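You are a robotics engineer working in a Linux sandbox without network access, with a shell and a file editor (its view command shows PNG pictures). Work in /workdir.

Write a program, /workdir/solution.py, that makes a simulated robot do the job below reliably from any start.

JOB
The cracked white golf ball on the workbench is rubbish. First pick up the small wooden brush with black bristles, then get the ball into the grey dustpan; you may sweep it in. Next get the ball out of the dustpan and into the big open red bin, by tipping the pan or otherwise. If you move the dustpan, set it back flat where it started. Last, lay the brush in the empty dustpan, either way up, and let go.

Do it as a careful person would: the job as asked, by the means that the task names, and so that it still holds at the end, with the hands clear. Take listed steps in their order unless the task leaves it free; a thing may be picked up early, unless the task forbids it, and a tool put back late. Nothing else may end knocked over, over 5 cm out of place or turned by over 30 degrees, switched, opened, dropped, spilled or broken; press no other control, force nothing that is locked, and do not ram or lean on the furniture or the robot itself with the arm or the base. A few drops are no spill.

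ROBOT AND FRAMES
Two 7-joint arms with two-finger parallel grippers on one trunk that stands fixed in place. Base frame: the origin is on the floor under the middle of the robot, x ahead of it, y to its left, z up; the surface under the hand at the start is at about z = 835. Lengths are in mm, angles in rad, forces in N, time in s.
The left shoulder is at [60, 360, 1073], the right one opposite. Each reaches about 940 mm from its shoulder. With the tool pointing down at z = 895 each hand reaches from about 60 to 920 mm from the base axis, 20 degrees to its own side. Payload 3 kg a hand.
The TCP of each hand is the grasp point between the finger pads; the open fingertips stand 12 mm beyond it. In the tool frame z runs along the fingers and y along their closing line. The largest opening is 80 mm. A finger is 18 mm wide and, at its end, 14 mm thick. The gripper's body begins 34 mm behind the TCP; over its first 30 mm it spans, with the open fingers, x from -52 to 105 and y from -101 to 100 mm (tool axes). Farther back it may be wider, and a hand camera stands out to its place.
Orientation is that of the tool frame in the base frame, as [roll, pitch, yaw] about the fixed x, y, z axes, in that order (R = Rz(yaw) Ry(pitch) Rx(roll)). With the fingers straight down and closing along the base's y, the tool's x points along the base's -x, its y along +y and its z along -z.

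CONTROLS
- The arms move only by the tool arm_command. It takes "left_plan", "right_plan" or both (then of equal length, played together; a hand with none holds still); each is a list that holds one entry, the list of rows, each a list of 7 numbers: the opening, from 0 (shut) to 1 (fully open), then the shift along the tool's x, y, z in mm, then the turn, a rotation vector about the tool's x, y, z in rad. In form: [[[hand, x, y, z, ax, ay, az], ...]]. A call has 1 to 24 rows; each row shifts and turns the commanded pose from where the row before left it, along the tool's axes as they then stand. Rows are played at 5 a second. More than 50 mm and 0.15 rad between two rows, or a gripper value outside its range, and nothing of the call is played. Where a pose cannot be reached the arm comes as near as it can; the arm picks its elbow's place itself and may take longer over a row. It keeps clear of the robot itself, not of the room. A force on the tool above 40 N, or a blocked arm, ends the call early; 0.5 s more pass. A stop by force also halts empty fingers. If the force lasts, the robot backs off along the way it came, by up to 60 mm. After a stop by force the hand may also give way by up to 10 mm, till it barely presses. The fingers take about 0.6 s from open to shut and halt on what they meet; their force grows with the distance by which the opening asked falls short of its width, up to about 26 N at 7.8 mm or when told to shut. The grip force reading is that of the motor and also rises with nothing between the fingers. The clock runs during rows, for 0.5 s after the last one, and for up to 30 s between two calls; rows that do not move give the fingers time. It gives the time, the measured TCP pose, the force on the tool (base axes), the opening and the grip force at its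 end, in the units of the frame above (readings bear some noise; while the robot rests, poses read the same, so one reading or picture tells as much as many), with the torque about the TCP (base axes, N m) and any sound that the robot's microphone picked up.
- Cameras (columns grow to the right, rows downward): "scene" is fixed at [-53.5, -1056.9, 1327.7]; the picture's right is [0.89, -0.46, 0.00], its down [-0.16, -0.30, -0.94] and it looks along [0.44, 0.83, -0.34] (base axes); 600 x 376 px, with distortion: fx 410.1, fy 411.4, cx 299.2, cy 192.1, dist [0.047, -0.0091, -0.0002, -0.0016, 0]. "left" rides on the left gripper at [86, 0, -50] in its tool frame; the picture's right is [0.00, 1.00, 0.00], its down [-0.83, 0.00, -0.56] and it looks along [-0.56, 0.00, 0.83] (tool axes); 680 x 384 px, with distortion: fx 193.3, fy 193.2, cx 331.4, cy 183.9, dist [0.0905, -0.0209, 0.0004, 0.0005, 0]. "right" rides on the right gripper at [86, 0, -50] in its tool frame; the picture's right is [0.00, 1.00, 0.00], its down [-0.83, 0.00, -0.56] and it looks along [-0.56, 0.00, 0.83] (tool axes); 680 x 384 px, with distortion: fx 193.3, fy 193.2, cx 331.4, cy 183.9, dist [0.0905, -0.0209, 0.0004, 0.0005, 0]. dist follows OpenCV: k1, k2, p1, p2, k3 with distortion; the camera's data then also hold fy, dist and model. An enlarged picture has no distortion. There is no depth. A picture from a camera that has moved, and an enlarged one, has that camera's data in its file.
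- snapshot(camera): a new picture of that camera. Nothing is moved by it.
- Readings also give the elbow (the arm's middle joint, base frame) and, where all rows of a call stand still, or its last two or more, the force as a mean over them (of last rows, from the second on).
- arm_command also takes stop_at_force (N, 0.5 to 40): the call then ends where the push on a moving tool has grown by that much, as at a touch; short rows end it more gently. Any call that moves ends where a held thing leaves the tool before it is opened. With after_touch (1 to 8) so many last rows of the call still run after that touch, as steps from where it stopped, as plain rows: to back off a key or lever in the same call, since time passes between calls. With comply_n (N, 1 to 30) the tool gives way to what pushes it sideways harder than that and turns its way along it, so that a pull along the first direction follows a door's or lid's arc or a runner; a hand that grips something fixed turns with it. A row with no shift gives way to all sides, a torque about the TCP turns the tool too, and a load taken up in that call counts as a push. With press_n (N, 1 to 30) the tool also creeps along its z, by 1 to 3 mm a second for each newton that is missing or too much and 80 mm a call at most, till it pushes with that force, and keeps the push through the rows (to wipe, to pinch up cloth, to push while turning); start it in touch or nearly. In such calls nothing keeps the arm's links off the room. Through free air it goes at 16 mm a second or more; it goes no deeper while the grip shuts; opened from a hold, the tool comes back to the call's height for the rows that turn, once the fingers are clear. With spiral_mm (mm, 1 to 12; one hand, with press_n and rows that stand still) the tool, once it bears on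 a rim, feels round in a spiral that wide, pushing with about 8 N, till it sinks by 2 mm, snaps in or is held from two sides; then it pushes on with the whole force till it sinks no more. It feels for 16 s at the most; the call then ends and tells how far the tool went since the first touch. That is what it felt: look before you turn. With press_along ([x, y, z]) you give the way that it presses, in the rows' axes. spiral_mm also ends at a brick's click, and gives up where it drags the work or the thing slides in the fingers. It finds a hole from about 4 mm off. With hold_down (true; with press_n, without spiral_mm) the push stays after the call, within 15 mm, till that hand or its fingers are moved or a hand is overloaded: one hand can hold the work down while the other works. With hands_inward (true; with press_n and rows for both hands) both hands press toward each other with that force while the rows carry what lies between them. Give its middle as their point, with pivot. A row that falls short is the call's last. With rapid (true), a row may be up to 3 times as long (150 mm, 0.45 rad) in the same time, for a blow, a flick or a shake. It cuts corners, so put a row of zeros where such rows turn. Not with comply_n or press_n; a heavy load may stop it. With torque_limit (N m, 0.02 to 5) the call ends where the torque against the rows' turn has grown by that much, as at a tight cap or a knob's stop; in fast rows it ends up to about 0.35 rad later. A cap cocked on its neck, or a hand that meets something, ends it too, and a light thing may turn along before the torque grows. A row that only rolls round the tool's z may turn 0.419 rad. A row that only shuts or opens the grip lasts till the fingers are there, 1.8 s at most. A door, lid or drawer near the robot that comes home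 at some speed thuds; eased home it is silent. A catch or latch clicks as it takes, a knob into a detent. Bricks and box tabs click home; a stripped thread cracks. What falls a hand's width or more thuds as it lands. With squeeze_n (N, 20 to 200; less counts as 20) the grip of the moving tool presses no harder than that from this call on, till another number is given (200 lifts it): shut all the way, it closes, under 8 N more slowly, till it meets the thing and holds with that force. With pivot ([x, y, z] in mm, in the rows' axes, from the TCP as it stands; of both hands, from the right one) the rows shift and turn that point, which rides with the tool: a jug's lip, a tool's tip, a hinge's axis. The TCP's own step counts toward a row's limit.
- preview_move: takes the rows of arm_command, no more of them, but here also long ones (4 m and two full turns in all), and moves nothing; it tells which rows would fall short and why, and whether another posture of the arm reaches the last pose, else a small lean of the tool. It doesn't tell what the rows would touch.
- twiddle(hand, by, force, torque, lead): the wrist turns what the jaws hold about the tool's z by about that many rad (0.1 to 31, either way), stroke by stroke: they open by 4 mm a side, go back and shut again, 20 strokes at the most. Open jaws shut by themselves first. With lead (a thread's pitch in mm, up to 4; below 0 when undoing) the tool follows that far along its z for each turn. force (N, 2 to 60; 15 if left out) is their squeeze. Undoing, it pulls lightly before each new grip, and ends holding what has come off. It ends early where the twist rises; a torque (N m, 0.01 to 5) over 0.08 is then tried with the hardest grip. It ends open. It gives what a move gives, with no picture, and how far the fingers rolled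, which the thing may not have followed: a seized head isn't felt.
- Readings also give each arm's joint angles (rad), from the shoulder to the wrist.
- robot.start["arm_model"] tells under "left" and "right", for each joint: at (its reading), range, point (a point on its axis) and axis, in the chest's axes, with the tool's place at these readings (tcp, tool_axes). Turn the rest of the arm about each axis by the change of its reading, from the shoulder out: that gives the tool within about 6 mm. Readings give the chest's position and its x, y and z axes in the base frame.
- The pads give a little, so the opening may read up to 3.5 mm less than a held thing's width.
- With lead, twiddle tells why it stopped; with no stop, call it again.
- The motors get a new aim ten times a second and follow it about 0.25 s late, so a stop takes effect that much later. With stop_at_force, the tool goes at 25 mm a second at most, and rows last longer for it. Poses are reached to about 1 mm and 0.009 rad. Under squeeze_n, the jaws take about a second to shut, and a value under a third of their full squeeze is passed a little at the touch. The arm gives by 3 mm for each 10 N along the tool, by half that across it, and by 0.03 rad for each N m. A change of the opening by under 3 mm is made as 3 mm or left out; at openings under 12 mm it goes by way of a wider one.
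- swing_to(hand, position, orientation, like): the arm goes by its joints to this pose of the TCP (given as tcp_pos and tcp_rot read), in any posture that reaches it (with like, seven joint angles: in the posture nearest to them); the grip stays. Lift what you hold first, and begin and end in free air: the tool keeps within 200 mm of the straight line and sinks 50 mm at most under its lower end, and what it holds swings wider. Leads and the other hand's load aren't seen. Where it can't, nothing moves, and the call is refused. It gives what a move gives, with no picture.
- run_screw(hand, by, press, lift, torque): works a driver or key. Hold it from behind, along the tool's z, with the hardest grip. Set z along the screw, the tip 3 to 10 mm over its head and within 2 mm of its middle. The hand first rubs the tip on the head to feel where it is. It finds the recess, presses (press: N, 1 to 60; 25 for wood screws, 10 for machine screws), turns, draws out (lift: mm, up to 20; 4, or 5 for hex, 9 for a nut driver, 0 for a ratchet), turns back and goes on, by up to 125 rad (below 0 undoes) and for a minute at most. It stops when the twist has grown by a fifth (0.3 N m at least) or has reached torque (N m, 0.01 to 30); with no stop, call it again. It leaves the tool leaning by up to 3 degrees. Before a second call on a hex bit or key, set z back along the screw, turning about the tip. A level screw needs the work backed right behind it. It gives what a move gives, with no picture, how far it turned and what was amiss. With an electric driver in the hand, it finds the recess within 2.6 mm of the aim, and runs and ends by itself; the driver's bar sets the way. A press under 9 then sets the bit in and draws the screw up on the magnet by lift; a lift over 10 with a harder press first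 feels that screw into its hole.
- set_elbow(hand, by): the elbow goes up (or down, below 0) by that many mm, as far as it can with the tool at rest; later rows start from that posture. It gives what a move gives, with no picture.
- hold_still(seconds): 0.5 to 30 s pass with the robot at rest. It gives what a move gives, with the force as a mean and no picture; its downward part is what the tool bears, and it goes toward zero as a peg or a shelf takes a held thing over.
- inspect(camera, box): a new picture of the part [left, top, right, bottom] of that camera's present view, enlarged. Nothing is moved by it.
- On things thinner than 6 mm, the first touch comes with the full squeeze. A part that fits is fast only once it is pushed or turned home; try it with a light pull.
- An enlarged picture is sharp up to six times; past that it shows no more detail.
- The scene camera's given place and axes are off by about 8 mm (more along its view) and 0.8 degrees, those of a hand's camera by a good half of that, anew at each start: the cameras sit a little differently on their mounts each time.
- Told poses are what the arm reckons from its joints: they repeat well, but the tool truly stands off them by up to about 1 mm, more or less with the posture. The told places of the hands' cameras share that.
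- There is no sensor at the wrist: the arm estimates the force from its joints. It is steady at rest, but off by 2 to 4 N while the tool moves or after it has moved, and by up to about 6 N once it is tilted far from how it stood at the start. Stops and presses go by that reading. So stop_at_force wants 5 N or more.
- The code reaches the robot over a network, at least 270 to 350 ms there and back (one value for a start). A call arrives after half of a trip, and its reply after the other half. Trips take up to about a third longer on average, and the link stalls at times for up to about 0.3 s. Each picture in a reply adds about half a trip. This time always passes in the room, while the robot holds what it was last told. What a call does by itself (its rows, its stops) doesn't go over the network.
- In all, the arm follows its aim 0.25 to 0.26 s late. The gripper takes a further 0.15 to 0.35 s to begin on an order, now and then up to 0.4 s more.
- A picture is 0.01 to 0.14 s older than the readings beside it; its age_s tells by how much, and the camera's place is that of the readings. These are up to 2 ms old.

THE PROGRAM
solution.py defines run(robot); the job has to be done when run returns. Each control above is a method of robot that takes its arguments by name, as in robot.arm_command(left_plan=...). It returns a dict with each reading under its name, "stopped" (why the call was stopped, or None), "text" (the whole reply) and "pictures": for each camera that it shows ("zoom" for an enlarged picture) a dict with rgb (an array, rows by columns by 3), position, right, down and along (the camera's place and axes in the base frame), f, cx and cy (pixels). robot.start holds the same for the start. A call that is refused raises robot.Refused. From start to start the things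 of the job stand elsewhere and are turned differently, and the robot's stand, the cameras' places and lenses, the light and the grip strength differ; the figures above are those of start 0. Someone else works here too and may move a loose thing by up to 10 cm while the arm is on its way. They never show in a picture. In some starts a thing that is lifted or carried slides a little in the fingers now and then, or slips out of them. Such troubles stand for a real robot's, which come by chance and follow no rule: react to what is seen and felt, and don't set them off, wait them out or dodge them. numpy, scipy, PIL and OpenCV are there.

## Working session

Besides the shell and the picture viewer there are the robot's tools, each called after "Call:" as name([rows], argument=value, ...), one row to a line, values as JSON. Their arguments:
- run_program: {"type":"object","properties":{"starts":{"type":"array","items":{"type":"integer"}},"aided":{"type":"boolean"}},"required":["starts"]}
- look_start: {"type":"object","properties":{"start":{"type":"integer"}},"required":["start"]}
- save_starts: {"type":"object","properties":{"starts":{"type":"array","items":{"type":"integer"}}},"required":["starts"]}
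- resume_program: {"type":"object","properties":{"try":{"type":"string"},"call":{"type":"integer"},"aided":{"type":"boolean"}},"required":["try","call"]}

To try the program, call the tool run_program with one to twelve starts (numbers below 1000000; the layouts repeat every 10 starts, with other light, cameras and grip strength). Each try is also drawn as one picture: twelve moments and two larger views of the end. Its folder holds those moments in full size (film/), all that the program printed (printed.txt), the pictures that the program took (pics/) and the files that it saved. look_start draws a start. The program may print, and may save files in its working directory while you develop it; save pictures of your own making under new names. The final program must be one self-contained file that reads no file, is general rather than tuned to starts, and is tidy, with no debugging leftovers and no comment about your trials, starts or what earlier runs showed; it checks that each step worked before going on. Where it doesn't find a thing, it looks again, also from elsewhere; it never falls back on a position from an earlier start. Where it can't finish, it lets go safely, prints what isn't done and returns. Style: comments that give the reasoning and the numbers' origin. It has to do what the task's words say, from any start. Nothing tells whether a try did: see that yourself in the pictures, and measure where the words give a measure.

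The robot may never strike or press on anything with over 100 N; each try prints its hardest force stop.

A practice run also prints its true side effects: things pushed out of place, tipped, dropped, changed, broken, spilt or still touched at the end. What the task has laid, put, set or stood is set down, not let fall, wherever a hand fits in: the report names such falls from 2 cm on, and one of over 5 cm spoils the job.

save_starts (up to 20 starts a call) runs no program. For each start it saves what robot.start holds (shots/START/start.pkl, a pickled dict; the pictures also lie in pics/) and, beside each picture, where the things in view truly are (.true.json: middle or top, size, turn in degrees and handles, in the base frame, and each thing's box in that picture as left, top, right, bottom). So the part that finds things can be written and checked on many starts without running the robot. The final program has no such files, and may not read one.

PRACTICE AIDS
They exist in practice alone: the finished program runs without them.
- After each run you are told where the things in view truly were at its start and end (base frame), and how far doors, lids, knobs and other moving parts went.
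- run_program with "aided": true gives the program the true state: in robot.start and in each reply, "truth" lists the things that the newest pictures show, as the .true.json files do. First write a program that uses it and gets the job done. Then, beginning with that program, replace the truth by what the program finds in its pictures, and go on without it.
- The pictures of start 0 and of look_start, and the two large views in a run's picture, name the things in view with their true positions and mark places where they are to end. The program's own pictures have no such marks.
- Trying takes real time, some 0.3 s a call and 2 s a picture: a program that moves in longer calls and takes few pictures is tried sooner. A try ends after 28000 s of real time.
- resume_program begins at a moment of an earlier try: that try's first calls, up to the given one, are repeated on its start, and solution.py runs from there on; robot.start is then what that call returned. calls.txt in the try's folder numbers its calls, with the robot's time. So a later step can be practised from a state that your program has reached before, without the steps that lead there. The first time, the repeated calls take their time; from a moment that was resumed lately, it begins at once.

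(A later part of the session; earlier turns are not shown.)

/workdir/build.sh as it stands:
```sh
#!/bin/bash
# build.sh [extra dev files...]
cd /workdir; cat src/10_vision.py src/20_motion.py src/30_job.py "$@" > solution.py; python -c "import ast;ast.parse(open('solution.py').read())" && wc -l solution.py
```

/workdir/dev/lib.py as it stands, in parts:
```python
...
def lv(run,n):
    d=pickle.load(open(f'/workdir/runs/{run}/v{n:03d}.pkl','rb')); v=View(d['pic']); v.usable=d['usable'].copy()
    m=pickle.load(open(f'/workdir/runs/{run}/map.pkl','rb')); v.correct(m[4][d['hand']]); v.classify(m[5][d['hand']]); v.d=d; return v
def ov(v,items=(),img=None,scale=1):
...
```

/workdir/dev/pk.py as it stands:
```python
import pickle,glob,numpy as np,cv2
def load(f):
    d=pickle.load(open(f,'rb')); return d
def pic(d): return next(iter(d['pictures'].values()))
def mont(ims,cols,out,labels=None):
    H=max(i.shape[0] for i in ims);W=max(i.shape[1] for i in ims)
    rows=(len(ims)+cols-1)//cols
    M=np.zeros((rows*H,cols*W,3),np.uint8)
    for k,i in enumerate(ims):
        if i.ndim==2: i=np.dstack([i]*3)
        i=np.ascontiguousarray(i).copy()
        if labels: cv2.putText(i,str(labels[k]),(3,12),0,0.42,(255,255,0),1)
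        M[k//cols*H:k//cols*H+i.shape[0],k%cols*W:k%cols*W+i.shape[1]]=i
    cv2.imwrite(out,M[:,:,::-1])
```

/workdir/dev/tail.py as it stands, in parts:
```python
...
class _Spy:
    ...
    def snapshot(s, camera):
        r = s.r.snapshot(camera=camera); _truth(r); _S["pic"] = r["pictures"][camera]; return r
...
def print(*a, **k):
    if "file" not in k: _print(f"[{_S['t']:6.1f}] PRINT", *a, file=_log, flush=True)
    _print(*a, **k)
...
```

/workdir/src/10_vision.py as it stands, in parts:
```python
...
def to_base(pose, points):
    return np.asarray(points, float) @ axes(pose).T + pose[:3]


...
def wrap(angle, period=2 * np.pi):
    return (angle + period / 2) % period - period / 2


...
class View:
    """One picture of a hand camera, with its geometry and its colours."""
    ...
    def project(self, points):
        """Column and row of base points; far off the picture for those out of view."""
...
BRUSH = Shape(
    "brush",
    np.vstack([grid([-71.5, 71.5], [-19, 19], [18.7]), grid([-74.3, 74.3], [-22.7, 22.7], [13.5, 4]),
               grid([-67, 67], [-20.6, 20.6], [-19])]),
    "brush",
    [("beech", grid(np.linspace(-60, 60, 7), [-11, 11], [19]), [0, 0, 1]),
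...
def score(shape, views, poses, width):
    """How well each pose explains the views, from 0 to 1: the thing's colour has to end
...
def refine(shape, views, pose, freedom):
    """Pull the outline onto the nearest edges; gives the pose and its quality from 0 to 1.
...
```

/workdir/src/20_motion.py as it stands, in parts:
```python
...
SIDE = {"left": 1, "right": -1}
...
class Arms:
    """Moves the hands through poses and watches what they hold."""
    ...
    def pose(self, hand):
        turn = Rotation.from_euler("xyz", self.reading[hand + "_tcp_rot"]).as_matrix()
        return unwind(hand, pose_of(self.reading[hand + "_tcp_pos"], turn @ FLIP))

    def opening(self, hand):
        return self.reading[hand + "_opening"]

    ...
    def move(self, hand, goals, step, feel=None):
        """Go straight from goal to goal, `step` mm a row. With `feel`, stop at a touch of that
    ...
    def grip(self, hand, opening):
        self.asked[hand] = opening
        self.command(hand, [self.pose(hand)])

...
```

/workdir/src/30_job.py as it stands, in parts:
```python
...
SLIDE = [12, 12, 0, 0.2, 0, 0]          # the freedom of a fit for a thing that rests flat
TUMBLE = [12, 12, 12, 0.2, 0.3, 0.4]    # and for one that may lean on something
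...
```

```bash
cd /workdir; awk '/PRINT Trouble/{p=1} p' runs/010_start20/dev.log | grep -v "cmd left" | cut -c1-180 | sed -n 1,140p
```

```text
[ 182.6] PRINT Trouble: the brush slipped out of the right hand
[ 185.5]   cmd right 4  [ 465.9 -394.4 1017.8] op 80.1 79.8 F [-1.2 -2.3 -0.3] 
[ 185.5] FIND brush v23-23 [ 454.3 -445.4  854.    -3.7    0.     0. ] q=0.83 err [0.3 0.6 0. ] 0.3 tilt 0.0 0.5s
[ 185.5] CHOOSE brush [ 454.3 -445.4  864.    -3.7    0.     0. ] 80.0 room 42.6
[ 189.0]   cmd right 6  [ 453.8 -445.5  924.4] op 80.1 79.8 F [0.2 0.  0.5] 
[ 189.0] FIND brush v24-24 [ 455.  -445.4  854.   176.4    0.     0. ] q=0.83 err [1.  0.6 0. ] 0.4 tilt 0.0 0.3s
[ 189.0] CHOOSE brush [ 455.  -445.4  864.    -3.6    0.     0. ] 80.0 room 42.6
[ 191.8]   cmd right 2  [ 455.3 -445.2  923.8] op 80.1 79.8 F [-0.5 -0.5  0. ] 
[ 191.8] FIND brush v25-25 [ 455.1 -445.4  854.   176.4    0.     0. ] q=0.83 err [1.1 0.6 0. ] 0.4 tilt 0.0 0.3s
[ 195.9]   cmd right 6 10 [ 454.9 -445.6  863.1] op 80.1 79.8 F [-1.8  0.3 -2.5] 
[ 198.0]   cmd right 1  [ 454.6 -445.6  863.3] op 80.1 45.9 F [-1.6  0.7 -1.9] 
[ 200.3]   cmd right 7  [ 455.9 -445.7  924.3] op 80.1 45.9 F [-0.5 -0.7 -3.9] 
[ 200.3] CHOOSE brush [ 512.3 -180.4  867.5   90.     0.     0. ] 80.0 room 8.3
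[ 202.7]   cmd right 15  [ 480.4 -329.4  944.8] op 80.1 36.1 F [-1.4 -0.9 -1.6] stopped in row 7 (right hand): the held thing left the tool; the comma
[ 202.7] PRINT Trouble: the brush slipped out of the right hand
[ 205.4]   cmd right 3  [ 480.2 -329.3 1017.5] op 80.1 79.8 F [-1.5 -0.3 -4.3] 
[ 205.4] FIND brush v26-26 [ 465.6 -351.   854.    11.1    0.     0. ] q=0.67 err [ 0.6 -0.   0. ] 0.1 tilt 0.0 0.6s
[ 205.4] CHOOSE brush [ 465.6 -351.   864.    11.1    0.     0. ] 62 room -0.2
[ 209.2]   cmd right 7  [ 466.  -351.4  924. ] op 80.1 79.8 F [-1.3 -2.  -0.3] 
[ 209.2] FIND brush v27-27 [ 466.7 -351.4  854.   191.3    0.     0. ] q=0.77 err [ 1.7 -0.4  0. ] 0.3 tilt 0.0 0.3s
[ 209.2] CHOOSE brush [ 466.7 -351.4  864.    11.3    0.     0. ] 62 room 0.4
[ 211.5]   cmd right 1  [ 466.3 -351.6  924.5] op 80.1 79.8 F [-0.7 -2.6  0.8] 
[ 211.5] FIND brush v28-28 [ 466.4 -351.2  854.   191.2    0.     0. ] q=0.78 err [ 1.4 -0.2  0. ] 0.2 tilt 0.0 0.3s
[ 214.3]   cmd right 1  [ 466.7 -351.2  924.2] op 80.1 61.9 F [-1.  -2.3  0.7] 
[ 217.6]   cmd right 7 10 [ 466.8 -351.6  865.4] op 80.1 61.6 F [-1.3 -3.5  4.2] 
[ 219.5]   cmd right 1  [ 466.5 -351.3  864.4] op 80.1 45.9 F [-1.  -1.7  2.5] 
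[ 221.2]   cmd right 6  [ 466.2 -351.2  909. ] op 80.1 36.1 F [-1.9  0.2 -2. ] stopped in row 5 (right hand): the held thing left the tool; the comma
[ 221.2] PRINT Trouble: the brush slipped out of the right hand
[ 224.1]   cmd right 4  [ 466.2 -351.9 1017.5] op 80.1 79.5 F [ 0.9  0.6 -2.8] 
[ 224.1] FIND brush v29-29 [ 465.9 -351.1  854.   191.3    0.     0. ] q=0.81 err [ 0.9 -0.1  0. ] 0.3 tilt 0.0 0.6s
[ 224.1] CHOOSE brush [ 465.9 -351.1  864.    11.3    0.     0. ] 62 room -0.1
[ 227.3]   cmd right 4  [ 465.  -350.4  923.9] op 80.1 79.5 F [-1.3 -0.6 -2. ] 
[ 227.3] FIND brush v30-30 [ 466.3 -351.1  854.   191.4    0.     0. ] q=0.84 err [ 1.3 -0.1  0. ] 0.4 tilt 0.0 0.4s
[ 227.3] CHOOSE brush [ 466.3 -351.1  864.    11.4    0.     0. ] 62 room -0.1
[ 229.9]   cmd right 2  [ 467.3 -350.8  924. ] op 80.1 79.5 F [-1.1 -1.2 -1.8] 
[ 229.9] FIND brush v31-31 [ 466.1 -351.1  854.    11.4    0.     0. ] q=0.83 err [ 1.1 -0.1  0. ] 0.4 tilt 0.0 0.3s
[ 232.1]   cmd right 1  [ 467.2 -350.7  924.1] op 80.1 61.6 F [-1.2 -1.2 -1.9] 
[ 235.5]   cmd right 7 10 [ 465.9 -350.9  865.4] op 80.1 61.6 F [-1.5 -1.9 -2.4] stopped in row 7 (right hand): the force on the tool passed its limit 
[ 237.6]   cmd right 6  [ 466.6 -351.3  923.9] op 80.1 61.6 F [-0.1  1.1 -1.6] 
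[ 237.6] PRINT Trouble: the fingers missed the brush
[ 240.5]   cmd right 4  [ 466.2 -350.3 1017.8] op 80.1 79.5 F [-1.4 -0.3 -1.5] 
[ 240.5] FIND brush v32-32 [ 466.  -351.1  854.    11.3    0.     0. ] q=0.81 err [ 1.  -0.1  0. ] 0.3 tilt 0.0 0.5s
[ 240.5] CHOOSE brush [ 466.  -351.1  864.    11.3    0.     0. ] 62 room -0.0
[ 243.6]   cmd right 4  [ 466.4 -351.4  923.3] op 80.1 79.5 F [-1.6  0.2 -1.2] 
[ 243.6] FIND brush v33-33 [ 466.  -351.1  854.   191.4    0.     0. ] q=0.83 err [ 1.  -0.1  0. ] 0.4 tilt 0.0 0.3s
[ 243.6] CHOOSE brush [ 466.  -351.1  864.    11.4    0.     0. ] 62 room -0.0
[ 246.2]   cmd right 2  [ 466.2 -351.5  924.1] op 80.1 79.5 F [-1.8 -0.1 -1.2] 
[ 246.2] FIND brush v34-34 [ 466.1 -351.1  854.   191.4    0.     0. ] q=0.83 err [ 1.1 -0.1  0. ] 0.4 tilt 0.0 0.3s
[ 248.5]   cmd right 1  [ 466.2 -351.6  924.1] op 80.1 61.6 F [-1.3  0.3 -1.4] 
[ 251.7]   cmd right 7 10 [ 465.2 -351.5  864.7] op 80.1 61.6 F [ 1.7 -0.9 -2.2] 
[ 253.8]   cmd right 1  [ 465.7 -350.5  864.9] op 80.1 45.9 F [ 0.9 -0.4 -0.6] 
[ 255.8]   cmd right 6  [ 465.9 -351.5  922.5] op 80.1 45.9 F [ 1.9  1.9 -1.3] 
[ 255.8] CHOOSE brush [ 512.3 -180.4  867.5   90.     0.     0. ] 80.0 room 8.3
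[ 259.2]   cmd right 14  [ 505.4 -207.1  941.9] op 80.1 36.1 F [-0.8 -0.3 -1.9] stopped in row 12 (right hand): the held thing left the tool; the comm
[ 259.2] PRINT Trouble: the brush slipped out of the right hand
[ 261.9]   cmd right 3  [ 505.1 -207.3 1021.1] op 80.1 79.5 F [-1.3  0.2 -2.4] 
[ 261.9] FIND brush v35-35 [ 492.4 -223.7  857.5   60.1    0.     0. ] q=0.55 err [ -0.6   0.3 -21.5] -0.9 tilt 18.0 0.9s
[ 261.9] CHOOSE brush [ 492.4 -223.7  871.5   60.1    0.     0. ] 62 room 11.4
[ 265.8]   cmd right 6  [ 492.5 -224.   931.3] op 80.1 79.5 F [-0.7  1.9 -1.8] 
[ 265.8] FIND brush v36-36 [ 502.2 -225.5  857.5   68.     0.     0. ] q=0.37 err [  9.2  -1.5 -21.5] 7.0 tilt 18.0 0.4s
[ 265.8] CHOOSE brush [ 502.2 -225.5  871.5   68.     0.     0. ] 80.0 room 12.1
[ 268.8]   cmd right 3  [ 502.2 -225.8  931.2] op 80.1 79.5 F [-0.9  0.7 -1.7] 
[ 268.8] FIND brush v37-37 [ 494.9 -222.3  857.5   61.4    0.     0. ] q=0.40 err [  1.9   1.7 -21.5] 0.4 tilt 18.0 0.4s
[ 268.8] CHOOSE brush [ 494.9 -222.3  871.5   61.4    0.     0. ] 62 room 11.7
[ 271.3]   cmd right 2  [ 495.1 -222.   932.3] op 80.1 79.5 F [-1.2 -0.1 -2.1] 
[ 271.3] FIND brush v38-38 [ 500.1 -225.9  857.5   66.5    0.     0. ] q=0.39 err [  7.1  -1.9 -21.5] 5.5 tilt 18.0 0.4s
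[ 271.3] CHOOSE brush [ 500.1 -225.9  871.5   66.5    0.     0. ] 80.0 room 11.7
[ 273.9]   cmd right 2  [ 499.7 -225.5  931.2] op 80.1 79.5 F [-0.8 -0.4 -2. ] 
[ 273.9] FIND brush v39-39 [ 496.2 -223.7  857.5   62.8    0.     0. ] q=0.39 err [  3.2   0.3 -21.5] 1.8 tilt 18.0 0.4s
[ 273.9] CHOOSE brush [ 496.2 -223.7  871.5   62.8    0.     0. ] 62 room 11.7
[ 276.5]   cmd right 2  [ 496.7 -224.1  931.3] op 80.1 79.5 F [-1.4 -1.2 -2. ] 
[ 276.5] FIND brush v40-40 [ 498.8 -224.6  857.5   65.2    0.     0. ] q=0.41 err [  5.8  -0.6 -21.5] 4.2 tilt 18.0 0.3s
[ 276.5] CHOOSE brush [ 498.8 -224.6  871.5   65.2    0.     0. ] 80.0 room 11.0
[ 279.1]   cmd right 2  [ 498.4 -224.   931.5] op 80.1 79.5 F [-1.9 -1.2 -0.8] 
[ 279.1] FIND brush v41-41 [ 497.4 -223.2  857.5   63.9    0.     0. ] q=0.44 err [  4.4   0.8 -21.5] 2.9 tilt 18.0 0.4s
[ 283.2]   cmd right 7 10 [ 498.7 -224.7  871.9] op 80.1 79.5 F [ 0.  -1.2 -1.4] 
[ 285.9]   cmd right 1  [ 498.4 -224.8  871.2] op 80.1 42.0 F [-0.3 -1.5 -1.5] 
[ 288.2]   cmd right 7  [ 499.  -225.4  931.7] op 80.1 42.0 F [-0.7 -0.4 -1.9] 
[ 288.2] CHOOSE brush [ 512.3 -180.4  871.5   90.     0.     0. ] 80.0 room 12.3
[ 290.6]   cmd right 6  [ 512.3 -180.   943.4] op 80.1 42.0 F [-2.3 -0.3 -3.2] 
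[ 290.6] REFINE dustpan v42-42 [ 503.7 -180.4  835.    -0.     0.     0. ] q=0.53 err [ 2.7 -6.4  0. ] -0.0 tilt 0.0 0.0s
[ 294.0]   cmd right 5 10 [ 511.8 -181.2  894. ] op 80.1 42.0 F [-0.6  0.   0.7] 
[ 298.1]   cmd right 16 6 [ 513.1 -180.6  865.9] op 80.1 42.0 F [-1.6 -1.5  2.4] 
[ 300.1]   cmd right 1  [ 513.1 -180.6  865.7] op 80.1 80.1 F [-1.2  0.1 -1.2] 
[ 302.1]   cmd right 6  [ 510.9 -179.4  941.2] op 80.1 80.1 F [-0.8 -0.4 -1.9] 
[ 303.6]   cmd right 3  [ 513.  -180.1 1021.2] op 80.1 80.1 F [ 0.7 -1.7 -3.1] 
[ 303.6] FIND brush v43-43 [ 512.7 -146.2  857.5   89.3    0.     0. ] q=0.78 err [ 0.7  1.8 -0.5] 0.3 tilt 0.0 0.7s
[ 311.2]   cmd right 21  [ 450.1 -300.9 1249.5] op 80.1 80.1 F [-2.1 -1.4 -3. ] 
[ 311.2] PRINT The job is done.
```

View /workdir/runs/010_start20/film.png

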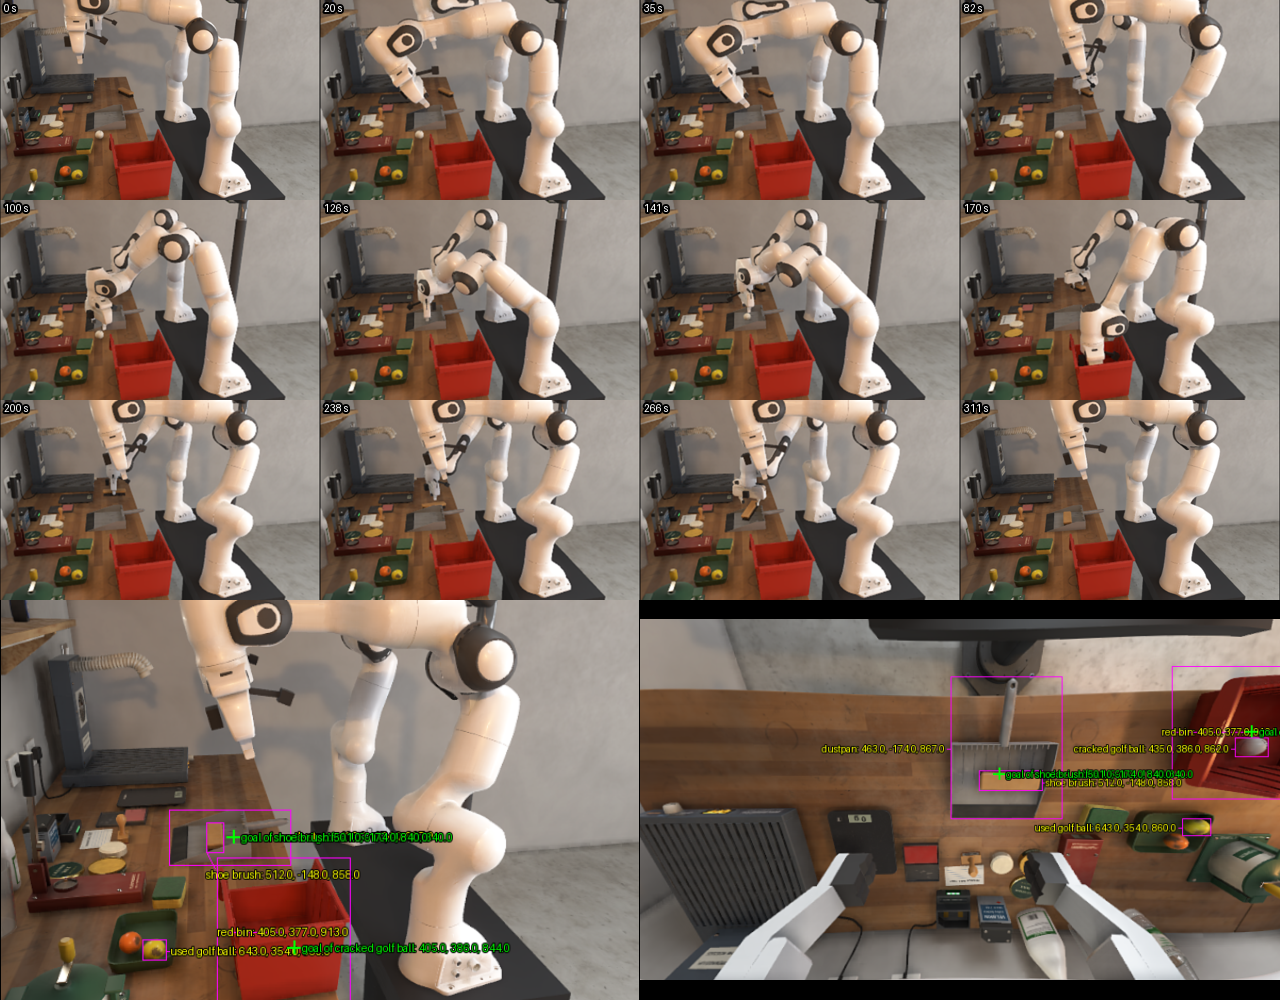

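```bash
cd /workdir && awk '/PRINT Trouble/{p=1} p' runs/010_start29/dev.log | grep -v "cmd " | cut -c1-180 | sed -n 1,140p; for s in 22 23 26 28; do echo == $s; grep -B1 -A4 "PRINT Trouble" runs/010_start$s/dev.log | grep -E "held thing|FIND" | cut -c1-130; done
```

```text
[  86.0] PRINT Trouble: the brush slipped out of the right hand
[  89.1] FIND brush v13-13 [ 441.1 -584.   854.    29.5    0.     0. ] q=0.80 err [1.1 1.  0. ] 0.5 tilt 0.0 0.6s
[  89.1] CHOOSE brush [ 441.1 -584.   864.    29.5    0.     0. ] 80.0 room 100.0
[  92.6] FIND brush v14-14 [ 441.6 -583.6  854.    29.5    0.     0. ] q=0.65 err [1.6 1.4 0. ] 0.5 tilt 0.0 0.3s
[  92.6] CHOOSE brush [ 441.6 -583.6  864.    29.5    0.     0. ] 80.0 room 100.0
[  95.2] FIND brush v15-15 [ 441.4 -583.7  854.    29.6    0.     0. ] q=0.65 err [1.4 1.3 0. ] 0.6 tilt 0.0 0.3s
[ 103.7] PRINT Trouble: the brush slipped out of the right hand
[ 106.8] FIND brush v16-16 [ 389.8 -342.4  854.    89.8    0.     0. ] q=0.30 err [-93.2 302.6  -4. ] 51.8 tilt 84.0 0.7s
[ 115.6] FIND brush v16-18 [ 486.6 -646.2  854.    36.5    0.     0. ] q=0.25 err [ 3.6 -1.2 -4. ] -1.5 tilt 84.0 1.8s
[ 115.6] FIND brush v16-18 [ 483.7 -644.9  858.    37.1    0.    90. ] q=0.54 err [0.7 0.1 0. ] -0.9 tilt 84.0 4.4s
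[ 115.6] FIND brush v16-18 [ 484.9 -645.   864.4   30.8   10.5   48.3] q=0.37 err [1.9 0.  6.4] -7.2 tilt 84.0 5.9s
[ 115.6] CHOOSE brush [ 483.7 -644.9  858.    37.1    0.     0. ] 80.0 room 71.1
[ 131.7] FIND brush v19-19 [ 481.1 -644.6  858.    38.     0.    90. ] q=0.78 err [-1.9  0.4  0. ] -0.0 tilt 84.0 0.3s
[ 131.7] CHOOSE brush [ 481.1 -644.6  858.    38.     0.     0. ] 80.0 room 73.3
[ 134.3] FIND brush v20-20 [ 481.2 -644.5  858.    37.9    0.    90. ] q=0.79 err [-1.8  0.5  0. ] -0.1 tilt 84.0 0.3s
[ 142.7] PRINT Trouble: the brush slipped out of the right hand
[ 145.7] FIND brush v21-21 [ 480.5 -643.2  854.    37.4    0.     0. ] q=0.38 err [ 2.5 -0.2 -4. ] -0.6 tilt 84.0 0.7s
[ 155.1] FIND brush v21-23 [ 672.8 -521.7  854.    89.3    0.     0. ] q=0.19 err [194.8 121.3  -4. ] 51.3 tilt 84.0 1.9s
[ 155.1] FIND brush v21-23 [ 477.5 -642.1  858.    37.4    0.    90. ] q=0.64 err [-0.5  0.9  0. ] -0.6 tilt 84.0 4.5s
[ 155.1] FIND brush v21-23 [ 480.9 -645.7  857.9   37.4    0.2   70.7] q=0.53 err [ 2.9 -2.7 -0.1] -0.6 tilt 84.0 5.8s
[ 155.1] CHOOSE brush [ 477.5 -642.1  858.    37.4   -0.     0. ] 80.0 room 77.3
[ 171.3] FIND brush v24-24 [ 476.5 -642.6  858.    37.6    0.    90. ] q=0.79 err [-1.5  0.4  0. ] -0.4 tilt 84.0 0.4s
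[ 171.3] CHOOSE brush [ 476.5 -642.6  858.    37.6   -0.     0. ] 80.0 room 78.0
[ 174.0] FIND brush v25-25 [ 476.5 -642.6  858.    37.5    0.    90. ] q=0.83 err [-1.5  0.4  0. ] -0.5 tilt 84.0 0.4s
[ 183.8] PRINT Trouble: the brush slipped out of the right hand
[ 186.9] FIND brush v26-26 [ 504.  -675.1  854.    37.6    0.     0. ] q=0.39 err [ 4.  -0.1 -4. ] -0.4 tilt 84.0 0.7s
[ 196.0] FIND brush v26-28 [ 502.4 -674.5  854.    36.2    0.     0. ] q=0.17 err [ 2.4  0.5 -4. ] -1.8 tilt 84.0 1.7s
[ 196.0] FIND brush v26-28 [ 500.2 -674.6  858.    37.6    0.    90. ] q=0.65 err [0.2 0.4 0. ] -0.4 tilt 84.0 4.5s
[ 196.0] FIND brush v26-28 [ 503.4 -678.3  858.7   37.5    0.4   71.4] q=0.52 err [ 3.4 -3.3  0.7] -0.5 tilt 84.0 6.1s
[ 196.0] CHOOSE brush [ 500.2 -674.6  858.    37.6    0.     0. ] 80.0 room 54.3
[ 212.2] FIND brush v29-29 [ 498.9 -675.   858.    37.8    0.    90. ] q=0.78 err [-1.1 -0.   0. ] -0.2 tilt 84.0 0.3s
[ 212.2] CHOOSE brush [ 498.9 -675.   858.    37.8    0.     0. ] 80.0 room 55.2
[ 214.8] FIND brush v30-30 [ 499.  -675.   858.    37.9    0.    90. ] q=0.76 err [-1.  0.  0.] -0.1 tilt 84.0 0.3s
[ 229.1] FIND ball v31-31 [383.3 106.7 856.4   0.    0.    0. ] q=0.91 err [-0.7  0.7  0.4] -0.0 tilt 0.0 0.2s
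[ 229.1] CHOOSE ball [383.3 106.7 857.4 -75.    0.    0. ] 80.0 room 52.1
[ 234.6] FIND ball v32-32 [383.8 106.  856.4   0.    0.    0. ] q=0.82 err [-0.2  0.   0.4] -0.0 tilt 0.0 0.1s
[ 234.6] CHOOSE ball [383.8 106.  857.4 -75.    0.    0. ] 80.0 room 52.7
[ 237.5] FIND ball v33-33 [383.8 106.1 856.4   0.    0.    0. ] q=0.84 err [-0.2  0.1  0.4] -0.0 tilt 0.0 0.1s
[ 245.8] CHOOSE ball [ 500.4 -107.1  860.9  -98.2    0.     0. ] 80.0 room 22.8
[ 249.9] REFINE dustpan v34-34 [ 497.2 -119.4  835.    81.     0.     0. ] q=0.68 err [0.2 0.  0. ] -0.0 tilt 0.0 0.0s
[ 262.0] FIND ball v35-35 [ 500.2 -108.6  859.9    0.     0.     0. ] q=0.81 err [ 0.2 -0.6 -0.1] -0.0 tilt 0.0 0.2s
[ 265.4] FIND ball v36-36 [ 500.  -108.5  859.9    0.     0.     0. ] q=0.83 err [ 0.  -0.5 -0.1] -0.0 tilt 0.0 0.2s
[ 265.4] CHOOSE ball [ 500.  -108.5  860.9  -90.     0.     0. ] 80.0 room 17.6
[ 269.0] FIND ball v37-37 [ 500.5 -108.5  859.9    0.     0.     0. ] q=0.78 err [ 0.5 -0.5 -0.1] -0.0 tilt 0.0 0.1s
[ 269.0] CHOOSE ball [ 500.5 -108.5  860.9  -90.     0.     0. ] 80.0 room 17.6
[ 272.0] FIND ball v38-38 [ 500.5 -108.6  859.9    0.     0.     0. ] q=0.81 err [ 0.5 -0.6 -0.1] -0.0 tilt 0.0 0.1s
[ 280.3] CHOOSE ball [523.1 427.9 862.9 -10.6   0.    0. ] 80.0 room 8.2
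[ 289.3] REFINE bin v39-39 [493.9 428.2 835.  349.7   0.    0. ] q=0.68 err [-2.1  2.2  0. ] 0.7 tilt 0.0 0.0s
[ 306.7] FIND ball v40-40 [522.7 427.3 861.9   0.    0.    0. ] q=0.68 err [-0.3  0.3 -0.1] 0.0 tilt 1.0 0.1s
[ 310.4] CHOOSE brush [ 500.4 -107.1  861.2   -8.2    0.     0. ] 80.0 room 2.1
[ 319.3] REFINE dustpan v41-41 [ 498.7 -116.3  835.    80.9    0.     0. ] q=0.55 err [1.7 3.2 0. ] -0.1 tilt 0.0 0.0s
[ 328.6] FIND brush v42-42 [ 507.5 -101.4  857.5   -8.6    0.     0. ] q=0.23 err [ 5.5  3.6 -4.5] -0.6 tilt 85.0 0.6s
[ 337.0] FIND brush v42-44 [657.4  48.6 854.   91.7   0.    0. ] q=0.25 err [155.4 153.6  -8. ] -80.3 tilt 85.0 2.1s
[ 337.0] FIND brush v42-44 [ 503.9 -104.9  861.5   -8.9    0.    90. ] q=0.35 err [ 1.9  0.1 -0.5] -0.9 tilt 85.0 4.2s
[ 337.0] FIND brush v42-44 [655.7 -13.3 859.7  85.8  12.5 -56.2] q=0.25 err [153.7  91.7  -2.3] -86.2 tilt 85.0 5.7s
[ 387.8] FIND brush v45-54 [659.2  10.1 854.   93.6   0.    0. ] q=0.21 err [157.2 115.1  -8. ] -78.4 tilt 85.0 6.7s
[ 387.8] FIND brush v45-54 [ 503.2 -106.9  861.5  171.8    0.   -90. ] q=0.44 err [ 1.2 -1.9 -0.5] -0.2 tilt 85.0 13.6s
[ 387.8] FIND brush v45-54 [618.8 718.9 829.3 149.4  26.9 -49.8] q=0.35 err [116.8 823.9 -32.7] -22.6 tilt 85.0 17.7s
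[ 421.1] FIND brush v55-55 [ 505.4 -104.7  861.5  171.9    0.   -90. ] q=0.59 err [ 3.4  0.3 -0.5] -0.1 tilt 85.0 0.6s
[ 428.2] PRINT The job is done.
== 22
[ 149.7]   cmd left 24  [497.9 -92.8 937.5] op 41.2 0.2 F [ 0.8  2.  -1.1] stopped in row 5 (right hand): the held thing left the 
== 23
[ 189.8]   cmd right 6 10 [ 562.  -178.7  922.9] op 79.7 35.8 F [ 0.7 -1.   1.2] stopped in row 3 (right hand): the held thing lef
[ 192.8] FIND brush v24-24 [ 562.5 -179.   857.5   90.2    0.     0. ] q=0.95 err [ 0.5  2.  -0.5] 0.2 tilt 0.0 0.7s
== 26
[  85.8]   cmd right 7  [ 459.8 -519.1  923.9] op 79.9 36.0 F [ 0.5  0.5 -0.5] stopped in row 7 (right hand): the held thing left 
[  88.8] FIND brush v13-13 [ 464.9 -516.   854.   -57.9    0.     0. ] q=0.83 err [0.9 0.  0. ] 0.1 tilt 0.0 0.6s
[ 196.2]   cmd right 21  [ 496.4 -352.6  917.9] op 79.9 0.2 F [-0.3 -0.7 -0.1] stopped in row 9 (right hand): the held thing left 
[ 199.1] FIND brush v26-26 [ 485.5 -402.6  854.   -10.4    0.     0. ] q=0.88 err [1.5 0.4 0. ] 0.6 tilt 0.0 0.5s
[ 213.0]   cmd right 7  [ 485.  -402.2  912.4] op 79.9 36.0 F [-0.8  1.4  0. ] stopped in row 6 (right hand): the held thing left 
[ 215.8] FIND brush v29-29 [ 484.8 -399.9  854.   -12.7    0.     0. ] q=0.81 err [0.8 1.1 0. ] 0.3 tilt 0.0 0.6s
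[ 230.0]   cmd right 6  [ 484.4 -399.6  923.2] op 79.9 0.0 F [-0.8 -0.9  1.6] stopped in row 6 (right hand): the held thing left t
[ 232.7] FIND brush v32-32 [ 498.5 -377.7  854.   160.3    0.     0. ] q=0.81 err [1.5 1.3 0. ] 0.3 tilt 0.0 0.7s
== 28
[ 177.8]   cmd left 12  [ 486.3  509.2 1179.1] op 80.0 4.5 F [-0.9  0.2 -0.6] stopped in row 5 (right hand): the held thing left t
[ 181.9] FIND brush v24-24 [ 549.2 -607.7  854.   -19.6    0.     0. ] q=0.80 err [1.2 1.3 0. ] 0.4 tilt 0.0 0.7s
[ 197.5]   cmd right 24  [ 551.  -551.5  924.1] op 80.0 23.8 F [-2.   0.8  0.2] stopped in row 3 (right hand): the held thing left
[ 200.3] FIND brush v27-27 [ 547.8 -582.8  854.    -1.4    0.     0. ] q=0.72 err [0.8 2.2 0. ] 0.6 tilt 0.0 0.8s
[ 214.1]   cmd right 7  [ 548.4 -582.4  907.7] op 80.0 19.5 F [-0.1 -1.5  0.2] stopped in row 6 (right hand): the held thing left 
[ 217.0] FIND brush v30-30 [ 548.2 -580.   854.    -1.2    0.     0. ] q=0.74 err [0.2 2.  0. ] -0.2 tilt 0.0 0.8s
```

View /workdir/runs/010_start29/film.png

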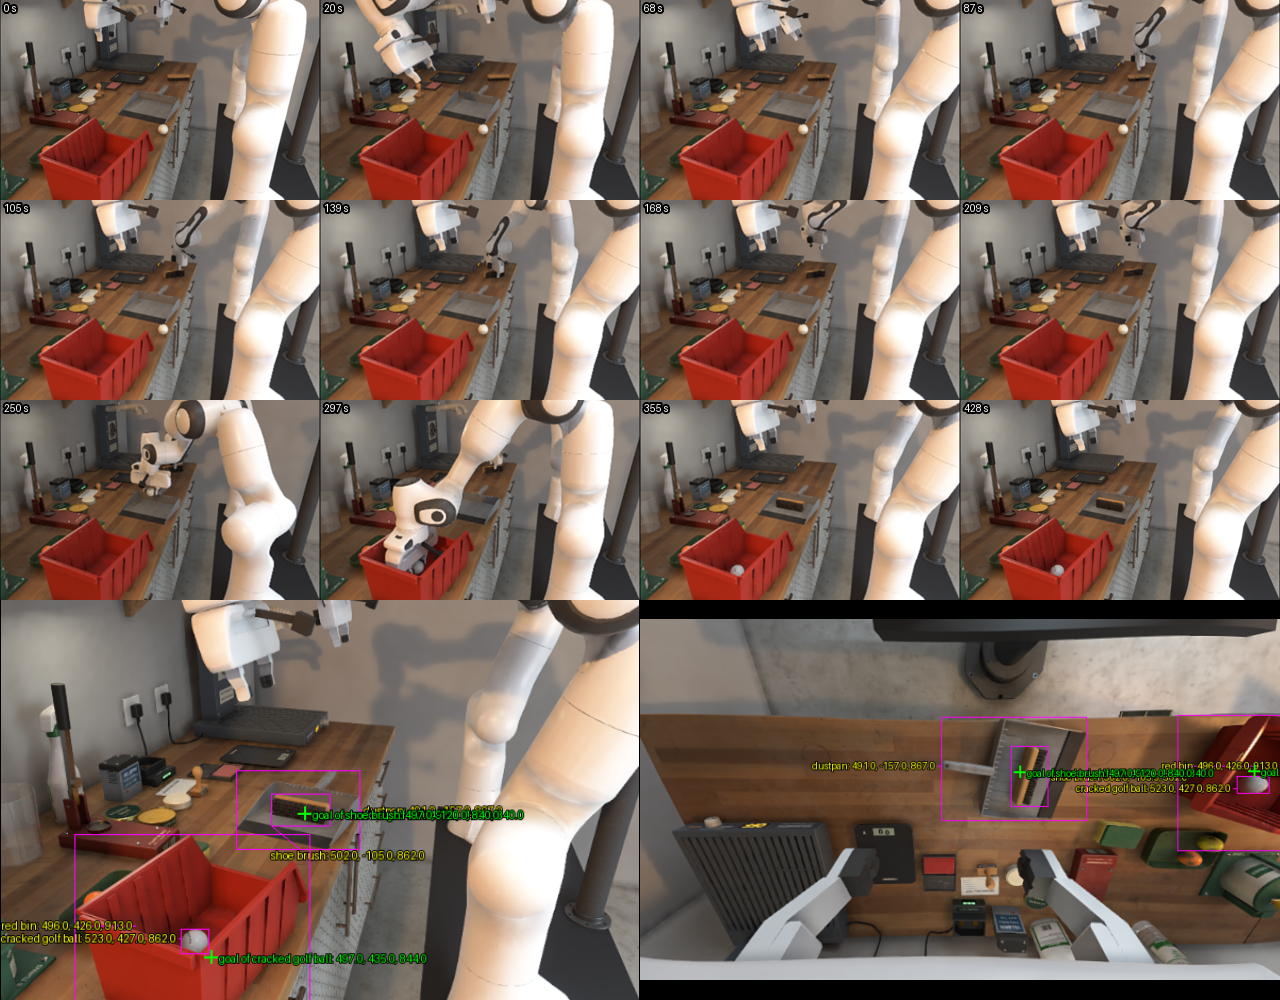

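```bash
cd /workdir && cat > dev/finger.py <<'E'

def run(robot):
    import pickle
    arms = Arms(robot)
    cam = robot.start["pictures"]["scene"]
    eye = np.array(cam["position"])
    hand = "right" if eye[1] < 0 else "left"
    p = np.array([480, SIDE[hand] * 450, 1080.0])
    d = p - eye
    yaw = np.arctan2(d[1], d[0])
    yaw = wrap(yaw, np.pi)
    arms.move(hand, [np.r_[p[:2], 1250, yaw, 0, 0], np.r_[p, yaw, 0, 0]], 40)
    for op in (80, 54, 0):
        arms.grip(hand, op)
        pic = robot.snapshot(camera="scene")["pictures"]["scene"]
        u, v = View(pic).project(p[None])[0]
        z = robot.inspect(camera="scene", box=[int(u - 60), int(v - 55), int(u + 60), int(v + 20)])["pictures"]["zoom"]
        pickle.dump((z, arms.pose(hand), arms.opening(hand)), open(f"z{op}.pkl", "wb"))
E
./build.sh dev/finger.py
```

```text
1022 solution.py
```

Call:
run_program(starts=[0], aided=true)

```text
start 0: the program ran to its end; ended at 10 s after 10 calls; force stops 0; side effects: none; picture: runs/011_start0/film.png
truly, at the start (base frame, mm): shoe brush middle [365.0, -611.0, 854.0], turned -61.0 degrees; cracked golf ball middle [558.0, 28.0, 856.0], turned -101.0 degrees; dustpan top [500.0, -180.0, 840.0], turned 0.0 degrees; red bin middle [405.0, 377.0, 913.0], turned 2.0 degrees; tester lever middle [894.0, 80.0, 1089.0], turned to -0.0 degrees (shut 0.0, open 88.0)
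truly, at the end (base frame, mm): shoe brush middle [365.0, -611.0, 854.0], turned -61.0 degrees; cracked golf ball middle [558.0, 28.0, 856.0], turned -101.0 degrees; dustpan top [500.0, -180.0, 840.0], turned 0.0 degrees; red bin middle [405.0, 377.0, 913.0], turned 2.0 degrees; bench scale tare button middle [624.0, -605.0, 854.0], slid to -0.0 (shut 0.0, open 2.0); bench scale middle [710.0, -550.0, 844.0], turned -90.0 degrees; dustpan middle [462.0, -180.0, 867.0], turned 0.0 degrees; ink pad middle [790.0, -390.0, 843.0], turned -90.0 degrees; tester lever middle [894.0, 80.0, 1089.0], turned to -0.0 degrees (shut 0.0, open 88.0); rubber stamp middle [770.0, -235.0, 873.0], turned -85.0 degrees
truly, parts that move: tester lever turns from 0 (shut) to 88 (open) degrees: -0 at the start, -0 to -0 on the way, -0 at the end; bench scale tare button slides from 0 (shut) to 2 (open) mm: -0 at the start, -0 to -0 on the way, -0 at the end
```

```bash
cd /workdir && cat > dev/t_f.py <<'E'
exec(open('dev/lib.py').read())
ims=[]
for op in (80,54,0):
    z,pose,o=pickle.load(open(f'runs/011_start0/z{op}.pkl','rb')); v=View(z); im=np.asarray(z['rgb']).copy(); print(im.shape,o)
    for y in range(-100,101,10):
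        for zz in range(-12,60,10):
            u=v.project(to_base(pose,[[0,y,zz]]))[0]; cv2.circle(im,tuple(u.round().astype(int).tolist()),1,(255,0,0) if y%50 else (0,255,0),-1)
    ims.append(im)
from PIL import Image
Image.fromarray(np.vstack(ims[:2])).save('v/finger.png')
E
python dev/t_f.py
```

```text
(377, 600, 3) 80.0
(377, 600, 3) 53.9
(377, 600, 3) 0.0
```

View /workdir/v/finger.png

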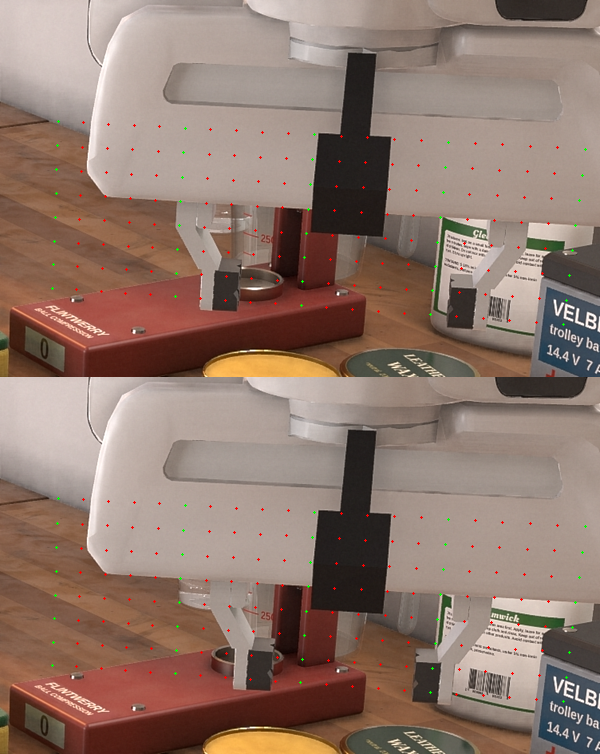

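```bash
cd /workdir && cat > dev/t_g.py <<'E'
exec(open('dev/lib.py').read())
from PIL import Image
run='010_start29'
vs=[lv(run,n) for n in (42,43,44)]
for roll in (90,85,84):
    p=np.array([502,-105,861.3,np.radians(-8.3),0,np.radians(roll)])
    for v in ([vs[0]],[vs[1]],[vs[2]],vs):
        q=refine(BRUSH,v,p,SLIDE); print(roll,len(v),q[0][:3],round(q[1],2), score(BRUSH,v,q[0],2.7).round(2).tolist())
q=refine(BRUSH,vs,p,TUMBLE); print(q[0][:3],np.degrees(q[0][3:]),q[1])
rows=[]
for v in vs:
    u=v.project(p[None,:3])[0].astype(int); s=3
    crop=lambda im: im[max(0,u[1]-55)*s:(u[1]+55)*s, (u[0]-65)*s:(u[0]+65)*s]
    rows.append(np.hstack([crop(ov(v,[(BRUSH,q[0],(0,255,0))],img,s)) for img in (None,v.colours['beech'],v.colours['bristles'])]))
Image.fromarray(np.vstack(rows)).save('v/g.png')
E
python dev/t_g.py
```

```text
90 1 [ 504.1 -104.4  861.3] 0.48 [0.4]
90 1 [ 504.3 -103.9  861.3] 0.19 [0.28]
90 1 [506.9 -99.  861.3] 0.17 [0.3]
90 3 [ 503.9 -104.8  861.3] 0.35 [0.33]
85 1 [ 504.8 -106.   861.3] 0.51 [0.42]
85 1 [ 504.4 -106.7  861.3] 0.3 [0.26]
85 1 [ 501.9 -106.7  861.3] 0.31 [0.26]
85 3 [ 504.2 -106.5  861.3] 0.38 [0.33]
84 1 [ 505.3 -105.9  861.3] 0.45 [0.41]
84 1 [ 504.4 -107.8  861.3] 0.29 [0.25]
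84 1 [ 501.8 -106.7  861.3] 0.36 [0.27]
84 3 [ 504.4 -106.8  861.3] 0.38 [0.32]
[ 504.  -102.1  856.9] [-9.1 -1.1 95.2] 0.4528380282362408
```

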